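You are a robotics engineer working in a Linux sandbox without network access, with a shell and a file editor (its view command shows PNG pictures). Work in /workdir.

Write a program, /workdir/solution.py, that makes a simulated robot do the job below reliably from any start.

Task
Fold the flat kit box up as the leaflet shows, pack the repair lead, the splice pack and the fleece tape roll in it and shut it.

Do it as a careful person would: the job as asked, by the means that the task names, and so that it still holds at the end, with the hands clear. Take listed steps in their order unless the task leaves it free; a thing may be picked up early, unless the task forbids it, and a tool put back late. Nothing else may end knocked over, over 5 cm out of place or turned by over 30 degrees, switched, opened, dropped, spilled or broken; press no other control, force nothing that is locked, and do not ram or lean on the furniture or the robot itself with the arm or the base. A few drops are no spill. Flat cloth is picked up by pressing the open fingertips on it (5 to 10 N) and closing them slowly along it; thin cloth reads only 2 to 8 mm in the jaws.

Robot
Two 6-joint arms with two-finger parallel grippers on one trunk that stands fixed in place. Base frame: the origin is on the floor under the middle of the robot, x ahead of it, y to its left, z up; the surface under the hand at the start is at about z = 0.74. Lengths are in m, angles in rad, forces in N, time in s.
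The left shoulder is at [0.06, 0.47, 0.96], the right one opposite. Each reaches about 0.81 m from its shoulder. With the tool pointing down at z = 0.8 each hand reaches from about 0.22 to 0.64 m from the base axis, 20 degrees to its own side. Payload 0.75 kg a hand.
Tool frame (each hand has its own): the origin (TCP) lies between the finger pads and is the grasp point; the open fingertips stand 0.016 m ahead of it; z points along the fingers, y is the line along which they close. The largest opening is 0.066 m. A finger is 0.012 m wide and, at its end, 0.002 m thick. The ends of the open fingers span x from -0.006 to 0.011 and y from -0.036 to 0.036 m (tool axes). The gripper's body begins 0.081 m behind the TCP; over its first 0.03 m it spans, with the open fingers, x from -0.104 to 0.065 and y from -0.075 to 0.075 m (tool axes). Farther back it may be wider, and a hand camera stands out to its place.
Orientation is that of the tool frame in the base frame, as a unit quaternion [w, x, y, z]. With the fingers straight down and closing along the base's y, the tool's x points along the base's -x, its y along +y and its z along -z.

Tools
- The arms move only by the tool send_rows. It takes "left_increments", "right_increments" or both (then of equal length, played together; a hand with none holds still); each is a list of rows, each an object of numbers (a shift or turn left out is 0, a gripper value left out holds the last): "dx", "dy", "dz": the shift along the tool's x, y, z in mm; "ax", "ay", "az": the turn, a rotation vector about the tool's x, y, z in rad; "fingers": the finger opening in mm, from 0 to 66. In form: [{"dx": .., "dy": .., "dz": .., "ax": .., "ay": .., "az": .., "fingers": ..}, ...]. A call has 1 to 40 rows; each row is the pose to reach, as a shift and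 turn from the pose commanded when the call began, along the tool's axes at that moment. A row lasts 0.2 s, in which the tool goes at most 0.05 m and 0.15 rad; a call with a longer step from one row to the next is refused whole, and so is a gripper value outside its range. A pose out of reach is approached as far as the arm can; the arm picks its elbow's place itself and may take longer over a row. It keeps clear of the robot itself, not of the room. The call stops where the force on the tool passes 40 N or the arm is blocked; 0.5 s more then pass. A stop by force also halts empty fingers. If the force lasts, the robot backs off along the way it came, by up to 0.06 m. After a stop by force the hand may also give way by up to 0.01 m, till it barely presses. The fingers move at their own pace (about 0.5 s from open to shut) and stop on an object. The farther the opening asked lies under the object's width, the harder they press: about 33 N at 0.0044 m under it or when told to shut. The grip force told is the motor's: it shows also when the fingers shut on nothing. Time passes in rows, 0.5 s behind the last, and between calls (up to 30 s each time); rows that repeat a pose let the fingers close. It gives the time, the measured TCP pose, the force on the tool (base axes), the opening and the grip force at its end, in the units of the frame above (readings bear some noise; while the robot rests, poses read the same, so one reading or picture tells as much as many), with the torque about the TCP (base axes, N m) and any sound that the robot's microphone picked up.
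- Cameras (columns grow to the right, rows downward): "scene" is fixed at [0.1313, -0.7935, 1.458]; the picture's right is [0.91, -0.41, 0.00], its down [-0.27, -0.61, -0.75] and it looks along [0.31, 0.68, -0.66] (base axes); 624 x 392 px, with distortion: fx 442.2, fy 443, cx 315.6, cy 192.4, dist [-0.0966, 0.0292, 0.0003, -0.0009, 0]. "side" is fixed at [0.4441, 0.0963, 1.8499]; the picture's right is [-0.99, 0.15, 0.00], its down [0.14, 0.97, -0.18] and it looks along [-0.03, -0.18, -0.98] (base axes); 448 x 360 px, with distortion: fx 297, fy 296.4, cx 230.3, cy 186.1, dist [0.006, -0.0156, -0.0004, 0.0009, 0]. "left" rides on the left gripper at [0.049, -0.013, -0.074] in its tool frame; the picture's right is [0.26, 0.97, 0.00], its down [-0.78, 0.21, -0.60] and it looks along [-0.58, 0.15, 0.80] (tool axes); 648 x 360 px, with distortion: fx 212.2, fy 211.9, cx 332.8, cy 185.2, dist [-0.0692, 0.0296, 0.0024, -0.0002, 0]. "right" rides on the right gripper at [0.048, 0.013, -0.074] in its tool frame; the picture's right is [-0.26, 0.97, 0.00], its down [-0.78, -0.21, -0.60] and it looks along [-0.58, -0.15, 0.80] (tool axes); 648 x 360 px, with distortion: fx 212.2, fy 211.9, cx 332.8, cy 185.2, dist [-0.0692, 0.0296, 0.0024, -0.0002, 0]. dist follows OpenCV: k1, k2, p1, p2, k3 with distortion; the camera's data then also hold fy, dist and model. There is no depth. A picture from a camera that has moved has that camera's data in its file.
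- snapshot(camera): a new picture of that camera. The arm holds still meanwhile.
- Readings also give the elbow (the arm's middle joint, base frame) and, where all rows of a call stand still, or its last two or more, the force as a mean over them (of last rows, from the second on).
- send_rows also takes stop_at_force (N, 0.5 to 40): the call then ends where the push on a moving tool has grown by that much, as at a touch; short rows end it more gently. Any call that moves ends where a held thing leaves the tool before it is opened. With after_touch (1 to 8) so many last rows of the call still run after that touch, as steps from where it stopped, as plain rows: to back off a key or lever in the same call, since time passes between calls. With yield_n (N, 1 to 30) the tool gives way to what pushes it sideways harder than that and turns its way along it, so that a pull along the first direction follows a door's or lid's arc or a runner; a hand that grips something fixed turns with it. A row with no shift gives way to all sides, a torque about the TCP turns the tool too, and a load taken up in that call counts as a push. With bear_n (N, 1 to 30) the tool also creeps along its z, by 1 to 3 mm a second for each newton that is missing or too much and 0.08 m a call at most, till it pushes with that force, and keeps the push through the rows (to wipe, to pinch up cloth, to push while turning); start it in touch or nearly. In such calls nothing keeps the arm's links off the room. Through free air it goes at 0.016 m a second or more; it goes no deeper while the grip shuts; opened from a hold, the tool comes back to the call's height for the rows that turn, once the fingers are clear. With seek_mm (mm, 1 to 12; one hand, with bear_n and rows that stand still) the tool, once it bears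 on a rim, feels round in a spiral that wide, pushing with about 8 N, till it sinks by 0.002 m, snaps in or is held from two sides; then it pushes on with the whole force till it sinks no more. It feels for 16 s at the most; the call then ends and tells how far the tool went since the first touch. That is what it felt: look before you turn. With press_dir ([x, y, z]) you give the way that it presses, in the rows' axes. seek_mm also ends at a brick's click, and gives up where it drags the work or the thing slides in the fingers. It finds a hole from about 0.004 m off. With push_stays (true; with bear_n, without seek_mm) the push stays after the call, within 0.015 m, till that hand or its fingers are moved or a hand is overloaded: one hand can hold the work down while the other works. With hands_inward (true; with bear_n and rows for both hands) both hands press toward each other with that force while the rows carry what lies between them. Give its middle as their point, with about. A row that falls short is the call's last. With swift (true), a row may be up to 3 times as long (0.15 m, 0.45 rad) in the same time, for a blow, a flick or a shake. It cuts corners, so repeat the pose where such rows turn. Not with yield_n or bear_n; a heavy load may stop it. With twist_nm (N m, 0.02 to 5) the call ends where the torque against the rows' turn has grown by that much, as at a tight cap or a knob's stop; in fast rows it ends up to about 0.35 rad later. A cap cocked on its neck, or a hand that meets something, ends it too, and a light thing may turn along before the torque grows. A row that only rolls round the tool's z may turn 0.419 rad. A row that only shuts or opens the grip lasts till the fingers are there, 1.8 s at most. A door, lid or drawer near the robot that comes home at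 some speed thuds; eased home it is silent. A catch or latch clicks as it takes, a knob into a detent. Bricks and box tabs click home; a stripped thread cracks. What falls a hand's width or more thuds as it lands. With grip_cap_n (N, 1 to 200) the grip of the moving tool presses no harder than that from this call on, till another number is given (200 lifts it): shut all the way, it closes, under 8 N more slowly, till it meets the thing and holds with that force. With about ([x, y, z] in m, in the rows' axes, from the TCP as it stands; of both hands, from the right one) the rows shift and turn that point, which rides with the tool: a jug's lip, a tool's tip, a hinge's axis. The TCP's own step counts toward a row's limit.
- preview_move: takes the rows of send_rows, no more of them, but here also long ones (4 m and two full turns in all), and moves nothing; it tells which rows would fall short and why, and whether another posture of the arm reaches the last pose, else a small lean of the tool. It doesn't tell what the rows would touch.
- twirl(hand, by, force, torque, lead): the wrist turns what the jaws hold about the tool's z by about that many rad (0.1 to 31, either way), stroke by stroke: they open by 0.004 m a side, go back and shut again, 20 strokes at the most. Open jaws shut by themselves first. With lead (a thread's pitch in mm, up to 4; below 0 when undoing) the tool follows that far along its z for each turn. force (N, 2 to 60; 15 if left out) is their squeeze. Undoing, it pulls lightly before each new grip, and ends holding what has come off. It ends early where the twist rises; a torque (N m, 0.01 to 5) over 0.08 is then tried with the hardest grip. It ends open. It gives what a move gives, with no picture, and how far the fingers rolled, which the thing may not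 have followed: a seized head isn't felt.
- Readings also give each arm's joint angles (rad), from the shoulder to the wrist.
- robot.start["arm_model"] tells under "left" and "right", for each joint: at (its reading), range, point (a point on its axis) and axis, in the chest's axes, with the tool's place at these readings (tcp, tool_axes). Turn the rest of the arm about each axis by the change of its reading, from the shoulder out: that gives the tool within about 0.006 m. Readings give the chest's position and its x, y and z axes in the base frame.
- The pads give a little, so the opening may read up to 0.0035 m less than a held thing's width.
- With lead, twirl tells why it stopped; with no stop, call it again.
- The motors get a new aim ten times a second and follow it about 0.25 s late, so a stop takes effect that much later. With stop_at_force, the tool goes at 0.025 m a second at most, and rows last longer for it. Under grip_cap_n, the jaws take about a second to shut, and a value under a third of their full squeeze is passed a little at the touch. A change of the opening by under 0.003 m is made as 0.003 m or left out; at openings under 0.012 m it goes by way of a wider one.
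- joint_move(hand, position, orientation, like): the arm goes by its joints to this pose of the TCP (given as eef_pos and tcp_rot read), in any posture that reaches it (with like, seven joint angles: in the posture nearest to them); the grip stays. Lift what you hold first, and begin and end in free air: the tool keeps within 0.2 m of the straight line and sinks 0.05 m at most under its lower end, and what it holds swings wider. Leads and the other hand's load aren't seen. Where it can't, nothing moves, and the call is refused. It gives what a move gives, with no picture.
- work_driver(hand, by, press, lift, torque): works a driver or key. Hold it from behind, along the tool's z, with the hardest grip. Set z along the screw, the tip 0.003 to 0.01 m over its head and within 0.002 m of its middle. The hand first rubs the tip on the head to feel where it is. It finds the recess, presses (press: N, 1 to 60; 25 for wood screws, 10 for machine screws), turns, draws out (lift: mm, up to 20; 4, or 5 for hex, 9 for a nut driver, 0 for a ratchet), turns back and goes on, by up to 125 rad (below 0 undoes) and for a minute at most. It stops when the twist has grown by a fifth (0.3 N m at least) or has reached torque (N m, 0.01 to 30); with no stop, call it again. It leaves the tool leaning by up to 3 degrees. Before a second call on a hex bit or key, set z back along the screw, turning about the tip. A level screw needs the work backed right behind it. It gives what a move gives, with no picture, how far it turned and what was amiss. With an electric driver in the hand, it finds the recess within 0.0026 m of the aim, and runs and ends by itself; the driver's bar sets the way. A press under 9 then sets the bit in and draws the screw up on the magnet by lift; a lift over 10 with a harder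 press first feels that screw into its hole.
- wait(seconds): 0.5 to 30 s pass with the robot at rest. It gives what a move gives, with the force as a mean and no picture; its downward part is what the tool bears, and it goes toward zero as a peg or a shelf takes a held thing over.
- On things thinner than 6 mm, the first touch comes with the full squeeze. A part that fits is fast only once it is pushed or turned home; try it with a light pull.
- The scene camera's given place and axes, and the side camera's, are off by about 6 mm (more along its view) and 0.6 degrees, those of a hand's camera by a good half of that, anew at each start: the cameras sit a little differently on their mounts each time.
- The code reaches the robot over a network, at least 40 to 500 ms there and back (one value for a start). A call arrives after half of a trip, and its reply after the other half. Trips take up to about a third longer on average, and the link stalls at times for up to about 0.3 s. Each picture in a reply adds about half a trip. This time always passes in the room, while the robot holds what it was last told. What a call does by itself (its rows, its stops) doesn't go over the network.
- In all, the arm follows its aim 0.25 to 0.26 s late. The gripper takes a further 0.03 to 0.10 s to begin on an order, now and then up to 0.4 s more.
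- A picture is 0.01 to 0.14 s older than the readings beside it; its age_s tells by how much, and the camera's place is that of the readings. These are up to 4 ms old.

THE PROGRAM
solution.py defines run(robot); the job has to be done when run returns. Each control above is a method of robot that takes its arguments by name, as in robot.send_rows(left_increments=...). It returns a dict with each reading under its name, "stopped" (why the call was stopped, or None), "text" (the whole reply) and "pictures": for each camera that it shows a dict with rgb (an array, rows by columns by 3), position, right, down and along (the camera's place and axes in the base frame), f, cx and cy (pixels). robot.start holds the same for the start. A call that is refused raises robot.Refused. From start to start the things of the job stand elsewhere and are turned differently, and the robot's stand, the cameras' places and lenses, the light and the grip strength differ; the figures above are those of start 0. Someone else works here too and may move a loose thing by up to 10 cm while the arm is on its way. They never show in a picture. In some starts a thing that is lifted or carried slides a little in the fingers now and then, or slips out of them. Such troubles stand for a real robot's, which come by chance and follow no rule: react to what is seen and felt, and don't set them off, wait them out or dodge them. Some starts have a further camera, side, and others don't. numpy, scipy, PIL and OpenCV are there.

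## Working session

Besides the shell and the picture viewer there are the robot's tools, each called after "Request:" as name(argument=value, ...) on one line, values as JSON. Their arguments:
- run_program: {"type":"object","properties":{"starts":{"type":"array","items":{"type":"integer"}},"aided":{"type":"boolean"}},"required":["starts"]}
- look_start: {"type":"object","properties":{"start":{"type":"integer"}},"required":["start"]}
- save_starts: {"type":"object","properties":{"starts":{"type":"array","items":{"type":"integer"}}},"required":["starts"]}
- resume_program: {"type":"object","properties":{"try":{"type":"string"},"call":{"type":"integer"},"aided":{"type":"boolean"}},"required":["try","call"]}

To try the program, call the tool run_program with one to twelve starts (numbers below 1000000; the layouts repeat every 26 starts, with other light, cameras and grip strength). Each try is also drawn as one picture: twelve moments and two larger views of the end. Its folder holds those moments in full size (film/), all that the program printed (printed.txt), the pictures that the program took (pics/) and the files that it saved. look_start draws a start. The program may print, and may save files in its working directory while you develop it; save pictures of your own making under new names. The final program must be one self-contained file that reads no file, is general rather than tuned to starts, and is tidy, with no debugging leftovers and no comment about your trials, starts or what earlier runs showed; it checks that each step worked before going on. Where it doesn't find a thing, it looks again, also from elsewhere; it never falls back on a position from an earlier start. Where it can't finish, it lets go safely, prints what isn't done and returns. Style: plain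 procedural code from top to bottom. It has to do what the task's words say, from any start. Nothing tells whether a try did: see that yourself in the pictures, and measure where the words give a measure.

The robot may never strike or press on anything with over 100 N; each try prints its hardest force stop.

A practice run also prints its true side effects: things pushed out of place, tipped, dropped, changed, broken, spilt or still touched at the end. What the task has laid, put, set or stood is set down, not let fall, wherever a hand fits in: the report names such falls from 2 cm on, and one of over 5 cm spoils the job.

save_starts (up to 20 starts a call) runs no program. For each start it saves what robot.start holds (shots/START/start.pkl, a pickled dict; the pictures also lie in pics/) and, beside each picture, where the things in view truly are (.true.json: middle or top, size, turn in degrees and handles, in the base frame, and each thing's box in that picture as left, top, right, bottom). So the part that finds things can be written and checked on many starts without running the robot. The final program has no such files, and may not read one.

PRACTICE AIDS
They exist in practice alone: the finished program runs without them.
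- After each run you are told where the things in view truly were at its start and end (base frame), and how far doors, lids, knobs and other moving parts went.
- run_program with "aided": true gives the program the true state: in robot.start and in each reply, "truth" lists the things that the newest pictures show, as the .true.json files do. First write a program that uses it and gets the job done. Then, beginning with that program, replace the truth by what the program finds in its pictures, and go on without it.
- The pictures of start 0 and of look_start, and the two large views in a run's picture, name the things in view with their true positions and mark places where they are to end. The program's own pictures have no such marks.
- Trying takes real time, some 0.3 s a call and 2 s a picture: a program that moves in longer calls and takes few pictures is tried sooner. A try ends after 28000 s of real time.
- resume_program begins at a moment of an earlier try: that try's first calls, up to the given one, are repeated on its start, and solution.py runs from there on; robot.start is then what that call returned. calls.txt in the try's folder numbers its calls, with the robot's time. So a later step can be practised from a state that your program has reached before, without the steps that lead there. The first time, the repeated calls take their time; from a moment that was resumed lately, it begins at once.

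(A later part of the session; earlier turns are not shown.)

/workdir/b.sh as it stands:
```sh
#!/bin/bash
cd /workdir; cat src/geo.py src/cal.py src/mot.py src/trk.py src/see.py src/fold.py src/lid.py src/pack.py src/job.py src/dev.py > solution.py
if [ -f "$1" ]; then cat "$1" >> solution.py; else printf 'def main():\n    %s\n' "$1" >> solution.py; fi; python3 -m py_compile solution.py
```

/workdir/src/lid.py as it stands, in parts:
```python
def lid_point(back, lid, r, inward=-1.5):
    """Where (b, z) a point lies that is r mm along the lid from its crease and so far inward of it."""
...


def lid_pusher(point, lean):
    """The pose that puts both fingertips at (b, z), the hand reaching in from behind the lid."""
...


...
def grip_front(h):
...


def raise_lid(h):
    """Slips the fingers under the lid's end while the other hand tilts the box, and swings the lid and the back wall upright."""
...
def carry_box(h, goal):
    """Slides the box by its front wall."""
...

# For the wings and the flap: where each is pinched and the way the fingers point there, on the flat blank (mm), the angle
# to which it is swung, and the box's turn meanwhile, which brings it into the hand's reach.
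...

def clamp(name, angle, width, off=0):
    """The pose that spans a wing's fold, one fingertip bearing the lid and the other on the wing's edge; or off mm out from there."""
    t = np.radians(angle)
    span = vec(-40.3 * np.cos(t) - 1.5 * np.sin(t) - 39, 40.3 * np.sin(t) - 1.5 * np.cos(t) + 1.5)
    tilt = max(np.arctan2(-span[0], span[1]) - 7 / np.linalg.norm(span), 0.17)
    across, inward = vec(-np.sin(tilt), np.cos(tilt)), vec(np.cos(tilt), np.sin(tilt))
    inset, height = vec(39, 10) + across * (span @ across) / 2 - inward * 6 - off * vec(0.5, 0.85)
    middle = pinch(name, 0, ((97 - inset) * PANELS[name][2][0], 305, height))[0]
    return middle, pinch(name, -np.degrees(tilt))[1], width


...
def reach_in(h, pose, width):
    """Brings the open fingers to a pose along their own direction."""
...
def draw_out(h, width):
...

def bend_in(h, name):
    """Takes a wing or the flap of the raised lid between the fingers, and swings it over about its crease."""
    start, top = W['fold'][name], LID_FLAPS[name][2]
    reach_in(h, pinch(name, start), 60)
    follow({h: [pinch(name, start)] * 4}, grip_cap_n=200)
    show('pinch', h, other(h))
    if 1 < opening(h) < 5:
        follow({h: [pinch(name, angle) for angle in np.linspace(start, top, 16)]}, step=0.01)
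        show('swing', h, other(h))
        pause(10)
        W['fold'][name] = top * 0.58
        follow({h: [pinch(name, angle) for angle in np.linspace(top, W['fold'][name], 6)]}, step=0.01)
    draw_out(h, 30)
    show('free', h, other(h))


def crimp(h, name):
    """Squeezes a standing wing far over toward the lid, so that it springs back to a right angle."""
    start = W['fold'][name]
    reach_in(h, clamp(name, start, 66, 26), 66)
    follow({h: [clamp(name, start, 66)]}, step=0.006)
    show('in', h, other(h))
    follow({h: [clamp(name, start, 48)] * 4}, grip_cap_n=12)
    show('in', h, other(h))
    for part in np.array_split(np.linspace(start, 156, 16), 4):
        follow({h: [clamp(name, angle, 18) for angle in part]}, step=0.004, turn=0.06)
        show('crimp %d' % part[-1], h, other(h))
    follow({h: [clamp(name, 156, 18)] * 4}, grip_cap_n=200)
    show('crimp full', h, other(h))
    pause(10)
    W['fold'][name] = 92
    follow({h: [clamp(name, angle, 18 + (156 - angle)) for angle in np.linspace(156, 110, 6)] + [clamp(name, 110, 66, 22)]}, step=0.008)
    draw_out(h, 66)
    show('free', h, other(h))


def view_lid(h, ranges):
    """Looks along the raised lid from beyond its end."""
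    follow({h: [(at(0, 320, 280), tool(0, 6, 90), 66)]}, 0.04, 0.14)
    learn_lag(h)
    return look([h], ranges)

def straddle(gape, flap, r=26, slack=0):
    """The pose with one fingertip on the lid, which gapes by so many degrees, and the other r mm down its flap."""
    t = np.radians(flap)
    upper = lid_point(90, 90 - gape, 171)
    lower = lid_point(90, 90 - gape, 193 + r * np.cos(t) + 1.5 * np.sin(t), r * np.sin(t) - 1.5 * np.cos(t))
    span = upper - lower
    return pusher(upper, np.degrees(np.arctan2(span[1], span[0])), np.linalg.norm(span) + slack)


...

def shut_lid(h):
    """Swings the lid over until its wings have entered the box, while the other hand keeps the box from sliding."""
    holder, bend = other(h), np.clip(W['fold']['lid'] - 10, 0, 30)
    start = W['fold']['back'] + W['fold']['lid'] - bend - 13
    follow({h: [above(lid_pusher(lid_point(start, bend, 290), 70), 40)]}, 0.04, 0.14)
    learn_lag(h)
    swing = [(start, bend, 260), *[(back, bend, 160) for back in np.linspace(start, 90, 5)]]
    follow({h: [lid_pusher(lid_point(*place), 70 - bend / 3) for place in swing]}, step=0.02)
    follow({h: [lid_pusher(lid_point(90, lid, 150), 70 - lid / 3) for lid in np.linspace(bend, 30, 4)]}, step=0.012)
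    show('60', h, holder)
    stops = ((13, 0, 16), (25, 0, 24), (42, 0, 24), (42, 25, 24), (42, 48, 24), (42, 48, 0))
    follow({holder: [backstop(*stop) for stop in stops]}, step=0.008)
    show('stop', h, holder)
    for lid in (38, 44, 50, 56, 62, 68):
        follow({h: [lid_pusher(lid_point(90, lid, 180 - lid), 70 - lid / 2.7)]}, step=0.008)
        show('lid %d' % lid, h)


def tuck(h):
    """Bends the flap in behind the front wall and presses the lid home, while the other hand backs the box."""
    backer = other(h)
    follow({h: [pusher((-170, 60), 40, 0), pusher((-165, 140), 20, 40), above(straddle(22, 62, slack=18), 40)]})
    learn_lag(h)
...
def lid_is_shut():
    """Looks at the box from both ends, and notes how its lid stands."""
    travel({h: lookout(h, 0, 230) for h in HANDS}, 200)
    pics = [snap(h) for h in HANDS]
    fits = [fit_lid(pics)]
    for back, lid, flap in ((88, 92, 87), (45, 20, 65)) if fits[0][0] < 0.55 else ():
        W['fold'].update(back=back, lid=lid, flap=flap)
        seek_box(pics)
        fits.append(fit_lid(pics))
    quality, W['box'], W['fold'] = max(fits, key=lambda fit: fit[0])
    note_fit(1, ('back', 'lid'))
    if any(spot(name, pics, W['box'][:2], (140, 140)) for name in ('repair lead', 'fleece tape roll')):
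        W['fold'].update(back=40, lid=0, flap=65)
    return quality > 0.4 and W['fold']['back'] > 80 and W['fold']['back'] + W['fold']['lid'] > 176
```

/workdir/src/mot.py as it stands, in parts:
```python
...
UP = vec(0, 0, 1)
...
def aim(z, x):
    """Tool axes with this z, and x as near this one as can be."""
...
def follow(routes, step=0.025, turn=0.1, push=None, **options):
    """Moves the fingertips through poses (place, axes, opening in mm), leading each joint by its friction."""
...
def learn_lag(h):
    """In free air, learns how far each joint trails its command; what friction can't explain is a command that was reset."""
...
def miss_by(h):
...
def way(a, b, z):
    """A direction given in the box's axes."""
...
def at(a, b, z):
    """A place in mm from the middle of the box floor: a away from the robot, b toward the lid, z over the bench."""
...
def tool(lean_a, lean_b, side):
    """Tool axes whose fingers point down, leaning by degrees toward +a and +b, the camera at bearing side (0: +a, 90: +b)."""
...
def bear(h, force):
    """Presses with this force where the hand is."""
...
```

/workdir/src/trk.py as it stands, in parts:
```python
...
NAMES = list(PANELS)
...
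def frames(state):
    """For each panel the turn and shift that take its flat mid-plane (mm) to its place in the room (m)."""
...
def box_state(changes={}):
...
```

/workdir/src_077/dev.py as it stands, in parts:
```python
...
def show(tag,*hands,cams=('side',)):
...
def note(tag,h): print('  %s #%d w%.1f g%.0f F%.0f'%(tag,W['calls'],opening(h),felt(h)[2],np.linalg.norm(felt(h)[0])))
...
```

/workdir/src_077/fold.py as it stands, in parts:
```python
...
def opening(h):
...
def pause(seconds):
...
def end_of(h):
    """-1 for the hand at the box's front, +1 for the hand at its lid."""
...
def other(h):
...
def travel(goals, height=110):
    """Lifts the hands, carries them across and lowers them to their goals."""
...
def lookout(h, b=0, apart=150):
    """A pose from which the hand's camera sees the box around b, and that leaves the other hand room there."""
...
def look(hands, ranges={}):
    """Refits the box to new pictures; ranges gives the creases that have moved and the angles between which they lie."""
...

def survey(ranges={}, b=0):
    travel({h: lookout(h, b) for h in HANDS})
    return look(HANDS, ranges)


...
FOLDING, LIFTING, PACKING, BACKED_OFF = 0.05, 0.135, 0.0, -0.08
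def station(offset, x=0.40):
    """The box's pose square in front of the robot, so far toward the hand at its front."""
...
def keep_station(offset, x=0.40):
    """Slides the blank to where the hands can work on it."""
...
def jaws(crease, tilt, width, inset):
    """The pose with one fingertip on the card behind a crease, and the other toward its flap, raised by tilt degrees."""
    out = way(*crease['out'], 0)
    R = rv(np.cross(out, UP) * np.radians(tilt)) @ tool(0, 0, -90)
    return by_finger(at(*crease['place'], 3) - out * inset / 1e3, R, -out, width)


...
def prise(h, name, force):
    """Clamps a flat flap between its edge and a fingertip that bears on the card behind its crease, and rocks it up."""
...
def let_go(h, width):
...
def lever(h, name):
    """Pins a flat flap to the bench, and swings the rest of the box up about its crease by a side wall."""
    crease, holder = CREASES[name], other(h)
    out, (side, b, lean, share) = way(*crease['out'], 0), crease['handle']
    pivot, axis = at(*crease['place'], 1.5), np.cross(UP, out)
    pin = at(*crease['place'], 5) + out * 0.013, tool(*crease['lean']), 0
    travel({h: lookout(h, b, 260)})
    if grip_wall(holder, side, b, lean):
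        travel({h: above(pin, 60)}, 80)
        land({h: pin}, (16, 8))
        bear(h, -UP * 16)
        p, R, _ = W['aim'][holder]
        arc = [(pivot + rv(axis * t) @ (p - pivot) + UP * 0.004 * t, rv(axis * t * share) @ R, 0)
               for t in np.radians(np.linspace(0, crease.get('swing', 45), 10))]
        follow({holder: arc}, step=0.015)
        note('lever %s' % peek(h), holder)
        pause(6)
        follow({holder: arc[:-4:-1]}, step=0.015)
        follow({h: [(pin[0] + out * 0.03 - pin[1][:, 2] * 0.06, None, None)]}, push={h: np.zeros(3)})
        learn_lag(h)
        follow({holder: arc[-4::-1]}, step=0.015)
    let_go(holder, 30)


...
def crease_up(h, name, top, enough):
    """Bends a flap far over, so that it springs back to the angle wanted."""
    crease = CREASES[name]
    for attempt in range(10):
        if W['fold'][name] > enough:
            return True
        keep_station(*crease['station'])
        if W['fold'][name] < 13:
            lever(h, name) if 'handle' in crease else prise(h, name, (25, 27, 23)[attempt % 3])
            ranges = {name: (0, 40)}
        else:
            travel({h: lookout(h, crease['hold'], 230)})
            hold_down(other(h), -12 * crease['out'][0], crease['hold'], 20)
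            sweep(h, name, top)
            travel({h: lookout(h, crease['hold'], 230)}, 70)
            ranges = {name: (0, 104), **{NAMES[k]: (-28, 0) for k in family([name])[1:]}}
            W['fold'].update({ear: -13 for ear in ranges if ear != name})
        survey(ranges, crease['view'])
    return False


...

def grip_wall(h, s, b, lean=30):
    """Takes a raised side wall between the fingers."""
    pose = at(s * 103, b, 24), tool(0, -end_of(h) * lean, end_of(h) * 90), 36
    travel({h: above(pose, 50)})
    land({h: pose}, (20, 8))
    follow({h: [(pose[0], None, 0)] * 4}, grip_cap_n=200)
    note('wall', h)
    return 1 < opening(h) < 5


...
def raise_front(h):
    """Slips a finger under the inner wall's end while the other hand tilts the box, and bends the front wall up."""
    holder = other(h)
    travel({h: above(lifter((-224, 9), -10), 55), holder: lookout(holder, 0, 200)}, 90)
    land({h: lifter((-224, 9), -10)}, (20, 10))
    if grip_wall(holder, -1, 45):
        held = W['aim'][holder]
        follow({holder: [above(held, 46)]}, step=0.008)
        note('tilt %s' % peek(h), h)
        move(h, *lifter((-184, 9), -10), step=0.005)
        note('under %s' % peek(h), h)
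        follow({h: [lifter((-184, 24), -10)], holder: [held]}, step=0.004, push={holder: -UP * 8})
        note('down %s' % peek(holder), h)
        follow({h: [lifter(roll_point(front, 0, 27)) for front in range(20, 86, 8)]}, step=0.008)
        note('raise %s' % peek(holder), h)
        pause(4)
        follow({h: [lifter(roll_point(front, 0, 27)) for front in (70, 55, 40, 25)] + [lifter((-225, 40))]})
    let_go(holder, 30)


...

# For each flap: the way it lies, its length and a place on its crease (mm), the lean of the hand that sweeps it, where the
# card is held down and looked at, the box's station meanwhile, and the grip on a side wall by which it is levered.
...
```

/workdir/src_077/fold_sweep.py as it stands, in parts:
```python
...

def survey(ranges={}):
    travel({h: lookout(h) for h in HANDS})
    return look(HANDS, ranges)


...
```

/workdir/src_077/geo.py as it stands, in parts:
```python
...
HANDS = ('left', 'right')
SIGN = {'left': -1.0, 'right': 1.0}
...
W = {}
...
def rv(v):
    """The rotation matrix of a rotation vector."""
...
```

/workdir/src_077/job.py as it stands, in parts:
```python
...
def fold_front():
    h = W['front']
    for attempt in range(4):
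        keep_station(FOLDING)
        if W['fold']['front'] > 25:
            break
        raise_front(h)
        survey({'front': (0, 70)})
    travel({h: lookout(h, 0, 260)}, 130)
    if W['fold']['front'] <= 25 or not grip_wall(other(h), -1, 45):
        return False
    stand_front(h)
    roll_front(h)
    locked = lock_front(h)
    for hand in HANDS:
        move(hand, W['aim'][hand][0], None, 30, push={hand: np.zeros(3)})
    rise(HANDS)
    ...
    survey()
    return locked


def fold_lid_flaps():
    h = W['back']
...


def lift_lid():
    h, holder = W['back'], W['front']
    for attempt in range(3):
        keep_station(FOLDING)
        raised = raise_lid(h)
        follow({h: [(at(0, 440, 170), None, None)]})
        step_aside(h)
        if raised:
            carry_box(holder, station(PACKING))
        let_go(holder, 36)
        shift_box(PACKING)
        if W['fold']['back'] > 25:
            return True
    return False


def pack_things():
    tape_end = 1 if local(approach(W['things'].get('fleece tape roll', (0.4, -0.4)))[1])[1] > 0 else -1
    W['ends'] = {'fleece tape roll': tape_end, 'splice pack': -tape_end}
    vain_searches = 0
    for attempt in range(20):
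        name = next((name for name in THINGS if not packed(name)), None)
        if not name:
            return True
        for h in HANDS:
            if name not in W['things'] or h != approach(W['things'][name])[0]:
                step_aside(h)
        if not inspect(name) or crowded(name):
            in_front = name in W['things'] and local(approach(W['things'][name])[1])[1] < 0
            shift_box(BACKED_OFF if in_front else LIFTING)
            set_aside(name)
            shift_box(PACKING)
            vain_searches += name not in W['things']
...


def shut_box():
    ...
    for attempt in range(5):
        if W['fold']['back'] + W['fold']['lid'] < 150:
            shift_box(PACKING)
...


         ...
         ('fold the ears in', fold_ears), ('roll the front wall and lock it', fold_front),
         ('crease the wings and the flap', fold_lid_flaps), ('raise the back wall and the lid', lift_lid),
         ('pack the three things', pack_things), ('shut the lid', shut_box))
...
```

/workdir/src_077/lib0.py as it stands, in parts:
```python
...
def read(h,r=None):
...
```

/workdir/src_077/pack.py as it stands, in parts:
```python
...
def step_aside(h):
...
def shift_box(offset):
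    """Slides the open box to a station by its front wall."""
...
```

```bash
cd /workdir && python3 - <<'E'
s=open('src/lid.py').read()
a=s.index('# For the wings and the flap'); b=s.index('def clamp(')
s=s[:a]+'''# For the wings and the flap: where each is pinched and the way the fingers point there, on the flat blank (mm); the angle to
# which it is swung, the slope that the lid needs then and the box's turn, for the wrist's range; and the angle that is enough.
LID_FLAPS = {'far wing': dict(spot=(128, 312, 0), heading=(-0.32, -0.95, 0), top=140, slope=41, turn=0, enough=89),
             'near wing': dict(spot=(-128, 312, 0), heading=(0.32, -0.95, 0), top=140, slope=0, turn=0.32, enough=89),
             'flap': dict(spot=(0, 358, 0), heading=(0, -1, 0), top=105, slope=0, turn=0, enough=47)}


def lid_slope():
    return W['fold']['back'] + W['fold']['lid']


def pinch(name, angle, spot=None, lift=0):
    """The pose that holds a wing or the flap by its faces, when it stands at this angle and the lid is lifted by so many degrees."""
    turn, shift = (part[NAMES.index(name)] for part in frames(box_state({name: angle, 'back': W['fold']['back'] + lift})))
    return turn @ (spot or LID_FLAPS[name]['spot']) + shift, aim(turn @ LID_FLAPS[name]['heading'], -turn[:, 0]), 0


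'''+s[b:]
a=s.index('def bend_in('); b=s.index('def straddle(')
s=s[:a]+'''def bend_in(h, name):
    """Takes a wing or the flap of the raised lid between the fingers, and swings it over about its crease."""
    start, top, lift = W['fold'][name], LID_FLAPS[name]['top'], max(0, LID_FLAPS[name]['slope'] - lid_slope())
    reach_in(h, pinch(name, start), 60)
    follow({h: [pinch(name, start)] * 4}, grip_cap_n=200)
    show('pinch', h, other(h))
    if 1 < opening(h) < 5:
        follow({h: [pinch(name, angle, lift=part) for angle, part in np.linspace((start, 0), (top, lift), 16)]}, step=0.01)
        show('swing', h, other(h))
        pause(10)
        W['fold'][name] = top * 0.58
        follow({h: [pinch(name, angle, lift=part) for angle, part in np.linspace((top, lift), (top * 0.58, 0), 6)]}, step=0.01)
    draw_out(h, 30)


def crimp(h, name):
    """Squeezes a standing wing far over toward the lid, so that it springs back to a right angle."""
    start = W['fold'][name]
    reach_in(h, clamp(name, start, 66, 26), 66)
    follow({h: [clamp(name, start, 66)]}, step=0.006)
    follow({h: [clamp(name, start, 48)] * 4}, grip_cap_n=12)
    note('lock', h)
    follow({h: [clamp(name, angle, 19) for angle in np.linspace(start, 156, 16)]}, step=0.004, turn=0.06)
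    follow({h: [clamp(name, 156, 19)] * 4}, grip_cap_n=200)
    show('crimp', h, other(h))
    pause(10)
    W['fold'][name] = 93
    follow({h: [clamp(name, angle, 176 - angle) for angle in np.linspace(156, 110, 6)] + [clamp(name, 110, 66, 22)]}, step=0.008)
    draw_out(h, 66)


def view_lid(h, name):
    """Looks along the raised lid from beyond its end, and measures how a wing or the flap stands."""
    steep = max(0, lid_slope() - 35)
    follow({h: [(at(0, 320 - 4 * steep, 280 + steep / 2), tool(0, 6, 90), 66)]}, 0.04, 0.14)
    learn_lag(h)
    return look([h], {'back': (20, 60), name: (-10, 110)})


def turn_in(h, name):
    """Folds a wing or the flap in, while the other hand holds the box down by its front wall."""
    holder, enough = other(h), LID_FLAPS[name]['enough']
    carry_box(holder, station(PACKING) + [0, 0, SIGN[h] * LID_FLAPS[name]['turn']])
    bear(holder, -UP * 8)
    view_lid(h, name)
    for attempt in range(5):
        if W['fold'][name] < enough:
            (crimp if W['fold'][name] > 72 else bend_in)(h, name)
            view_lid(h, name)
    bear(holder, np.zeros(3))
    return W['fold'][name] >= enough


'''+s[b:]
s=s.replace('''    start = W['fold']['back'] + W['fold']['lid'] - bend - 13
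''','''    start = lid_slope() - bend - 13
''')
s=s.replace('''        show('lid %d' % lid, h)
''','''        show('lid %d' % lid, h)
        if lid > 45 and miss_by(h)[2] > 0.015:
            follow({h: [lid_pusher(lid_point(*place), 60) for place in [(90, 30, 150), *swing[::-1]]]}, step=0.02)
            W['fold'].update(back=45, lid=20)
            return False
    return True
''')
s=s.replace("W['fold']['back'] + W['fold']['lid'] > 176","lid_slope() > 176")
s=s.replace('''"""Swings the lid over until its wings have entered the box, while the other hand keeps the box from sliding."""''','''"""Swings the lid over until its wings have entered the box, or back if one catches; the other hand keeps the box from sliding."""''')
open('src/lid.py','w').write(s)

s=open('src/job.py').read()
a=s.index('def fold_lid_flaps'); b=s.index('def pack_things')
s=s[:a]+'''def lift_lid():
    h, holder = W['back'], W['front']
    for attempt in range(3):
        keep_station(FOLDING)
        raised = raise_lid(h)
        follow({h: [(at(0, 460, 200), None, None)]})
        step_aside(h)
        if raised:
            W['fold']['back'] = 36
            carry_box(holder, station(PACKING))
        let_go(holder, 36)
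        shift_box(PACKING)
        if W['fold']['back'] > 25:
            return True
    return False


def fold_lid_flaps():
    h, holder = W['back'], W['front']
    for attempt in range(3):
        folded = grip_front(holder) and all(turn_in(h, name) for name in LID_FLAPS)
        follow({h: [(at(0, 420, 280), None, None)]}, 0.04)
        let_go(holder, 36)
        shift_box(PACKING)
        if folded:
            return True
    return False


'''+s[b:]
s=s.replace('''        if W['fold']['back'] + W['fold']['lid'] < 150:''','''        if lid_slope() < 150:''')
s=s.replace('''            shut_lid(h)
''','''            if not shut_lid(h):
                let_go(holder, 36)
                shift_box(PACKING)
                fold_lid_flaps()
                continue
''')
s=s.replace('''         ('crease the wings and the flap', fold_lid_flaps), ('raise the back wall and the lid', lift_lid),''','''         ('fold the back wall up', lift_lid), ('fold the wings and the flap in', fold_lid_flaps),''')
open('src/job.py','w').write(s)

s=open('src/fold.py').read()
a=s.index('# For each flap: the way it lies')
s=s[:a]+'''# For each side wall: the way it lies and a place on its crease (mm), the lean of the hand that sweeps it, and how far from the
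# robot the box stands meanwhile.
CREASES = {'near side': dict(out=(-1, 0), length=48.4, place=(-101.5, -50), lean=(7, 28, -90), x=0.43),
           'far side': dict(out=(1, 0), length=48.4, place=(101.5, -50), lean=(-7, 28, -90), x=0.40)}
'''
s=s.replace('''    """Pins a flat flap to the bench, and swings the rest of the box up about its crease by a side wall."""''','''    """Pins a flat flap to the bench, and swings the rest of the box up about its crease by the near side wall."""''')
s=s.replace('''    out, (side, b, lean, share) = way(*crease['out'], 0), crease['handle']
''','''    out = way(*crease['out'], 0)
''')
s=s.replace('''    travel({h: lookout(h, b, 260)})
    if grip_wall(holder, side, b, lean):''','''    travel({h: lookout(h, 45, 260)})
    if grip_wall(holder):''')
s=s.replace('''rv(axis * t * share) @ R, 0)
               for t in np.radians(np.linspace(0, crease.get('swing', 45), 10))]''','''rv(axis * t) @ R, 0) for t in np.radians(np.linspace(0, 45, 10))]''')
s=s.replace('''        keep_station(*crease['station'])''','''        keep_station(FOLDING, crease['x'])''')
s=s.replace('''lever(h, name) if 'handle' in crease else prise(h, name, (25, 27, 23)[attempt % 3])''','''lever(h, name) if name == 'far side' else prise(h, name, (25, 27, 23)[attempt % 3])''')
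s=s.replace("lookout(h, crease['hold'], 230)","lookout(h, 5, 230)").replace("-12 * crease['out'][0], crease['hold'], 20)","-12 * crease['out'][0], 5, 20)").replace("survey(ranges, crease['view'])","survey(ranges)")
s=s.replace('''def grip_wall(h, s, b, lean=30):
    """Takes a raised side wall between the fingers."""
    pose = at(s * 103, b, 24), tool(0, -end_of(h) * lean, end_of(h) * 90), 36''','''def grip_wall(h):
    """Takes the raised near side wall between the fingers."""
    pose = at(-103, 45, 24), tool(0, -end_of(h) * 30, end_of(h) * 90), 36''')
s=s.replace("grip_wall(holder, -1, 45)","grip_wall(holder)")
s=s.replace('''def survey(ranges={}, b=0):
    travel({h: lookout(h, b) for h in HANDS})''','''def survey(ranges={}):
    travel({h: lookout(h) for h in HANDS})''')
open('src/fold.py','w').write(s)
s=open('src/job.py').read()
s=s.replace("grip_wall(other(h), -1, 45)","grip_wall(other(h))")
open('src/job.py','w').write(s)
E
grep -n "grip_wall\|survey(" src/{fold,lid,pack,job}.py; diff src_077/fold.py src/fold.py | head -90
```

```text
src/fold.py:71:def survey(ranges={}):
src/fold.py:116:            survey()
src/fold.py:174:    if grip_wall(holder):
src/fold.py:250:        survey(ranges)
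src/fold.py:293:def grip_wall(h):
src/fold.py:324:    if grip_wall(holder):
src/job.py:32:    survey()
src/job.py:37:    survey()
src/job.py:58:            survey({'near side': (60, 96), 'far side': (60, 96), **dict.fromkeys(open_ears, (-30, 104))})
src/job.py:69:        survey({'front': (0, 70)})
src/job.py:71:    if W['fold']['front'] <= 25 or not grip_wall(other(h)):
src/job.py:80:    survey()
71,72c71,72
< def survey(ranges={}, b=0):
<     travel({h: lookout(h, b) for h in HANDS})
---
> def survey(ranges={}):
>     travel({h: lookout(h) for h in HANDS})
168c168
<     """Pins a flat flap to the bench, and swings the rest of the box up about its crease by a side wall."""
---
>     """Pins a flat flap to the bench, and swings the rest of the box up about its crease by the near side wall."""
170c170
<     out, (side, b, lean, share) = way(*crease['out'], 0), crease['handle']
---
>     out = way(*crease['out'], 0)
173,174c173,174
<     travel({h: lookout(h, b, 260)})
<     if grip_wall(holder, side, b, lean):
---
>     travel({h: lookout(h, 45, 260)})
>     if grip_wall(holder):
179,180c179
<         arc = [(pivot + rv(axis * t) @ (p - pivot) + UP * 0.004 * t, rv(axis * t * share) @ R, 0)
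<                for t in np.radians(np.linspace(0, crease.get('swing', 45), 10))]
---
>         arc = [(pivot + rv(axis * t) @ (p - pivot) + UP * 0.004 * t, rv(axis * t) @ R, 0) for t in np.radians(np.linspace(0, 45, 10))]
240c239
<         keep_station(*crease['station'])
---
>         keep_station(FOLDING, crease['x'])
242c241
<             lever(h, name) if 'handle' in crease else prise(h, name, (25, 27, 23)[attempt % 3])
---
>             lever(h, name) if name == 'far side' else prise(h, name, (25, 27, 23)[attempt % 3])
245,246c244,245
<             travel({h: lookout(h, crease['hold'], 230)})
<             hold_down(other(h), -12 * crease['out'][0], crease['hold'], 20)
---
>             travel({h: lookout(h, 5, 230)})
>             hold_down(other(h), -12 * crease['out'][0], 5, 20)
248c247
<             travel({h: lookout(h, crease['hold'], 230)}, 70)
---
>             travel({h: lookout(h, 5, 230)}, 70)
251c250
<         survey(ranges, crease['view'])
---
>         survey(ranges)
294,296c293,295
< def grip_wall(h, s, b, lean=30):
<     """Takes a raised side wall between the fingers."""
<     pose = at(s * 103, b, 24), tool(0, -end_of(h) * lean, end_of(h) * 90), 36
---
> def grip_wall(h):
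>     """Takes the raised near side wall between the fingers."""
>     pose = at(-103, 45, 24), tool(0, -end_of(h) * 30, end_of(h) * 90), 36
325c324
<     if grip_wall(holder, -1, 45):
---
>     if grip_wall(holder):
382,394c381,384
< # For each flap: the way it lies, its length and a place on its crease (mm), the lean of the hand that sweeps it, where the
< # card is held down and looked at, the box's station meanwhile, and the grip on a side wall by which it is levered.
< CREASES = {
<     'near side': dict(out=(-1, 0), length=48.4, place=(-101.5, -50), lean=(7, 28, -90), hold=5, view=0,
<                       station=(FOLDING, 0.43)),
<     'far side': dict(out=(1, 0), length=48.4, place=(101.5, -50), lean=(-7, 28, -90), hold=5, view=0,
<                      station=(FOLDING, 0.40), handle=(-1, 45, 30, 1)),
<     'near wing': dict(out=(-1, 0), length=40.3, place=(-97, 250), lean=(7, -28, 90), hold=195, view=190,
<                       station=(LIFTING, 0.435), handle=(1, -50, 0, 1)),
<     'far wing': dict(out=(1, 0), length=40.3, place=(97, 250), lean=(-7, -28, 90), hold=195, view=190,
<                      station=(LIFTING, 0.40), handle=(-1, -10, 15, 1)),
<     'flap': dict(out=(0, 1), length=42, place=(0, 342.7), lean=(0, -18, 180), hold=215, view=240,
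<                  station=(LIFTING, 0.40), handle=(-1, 25, 30, 0.6), swing=40)}
---
> # For each side wall: the way it lies and a place on its crease (mm), the lean of the hand that sweeps it, and how far from the
> # robot the box stands meanwhile.
> CREASES = {'near side': dict(out=(-1, 0), length=48.4, place=(-101.5, -50), lean=(7, 28, -90), x=0.43),
>            'far side': dict(out=(1, 0), length=48.4, place=(101.5, -50), lean=(-7, 28, -90), x=0.40)}
```

```bash
cd /workdir && ./b.sh 'quiet(); steps(0,8)'
```

```text
(no output)
```

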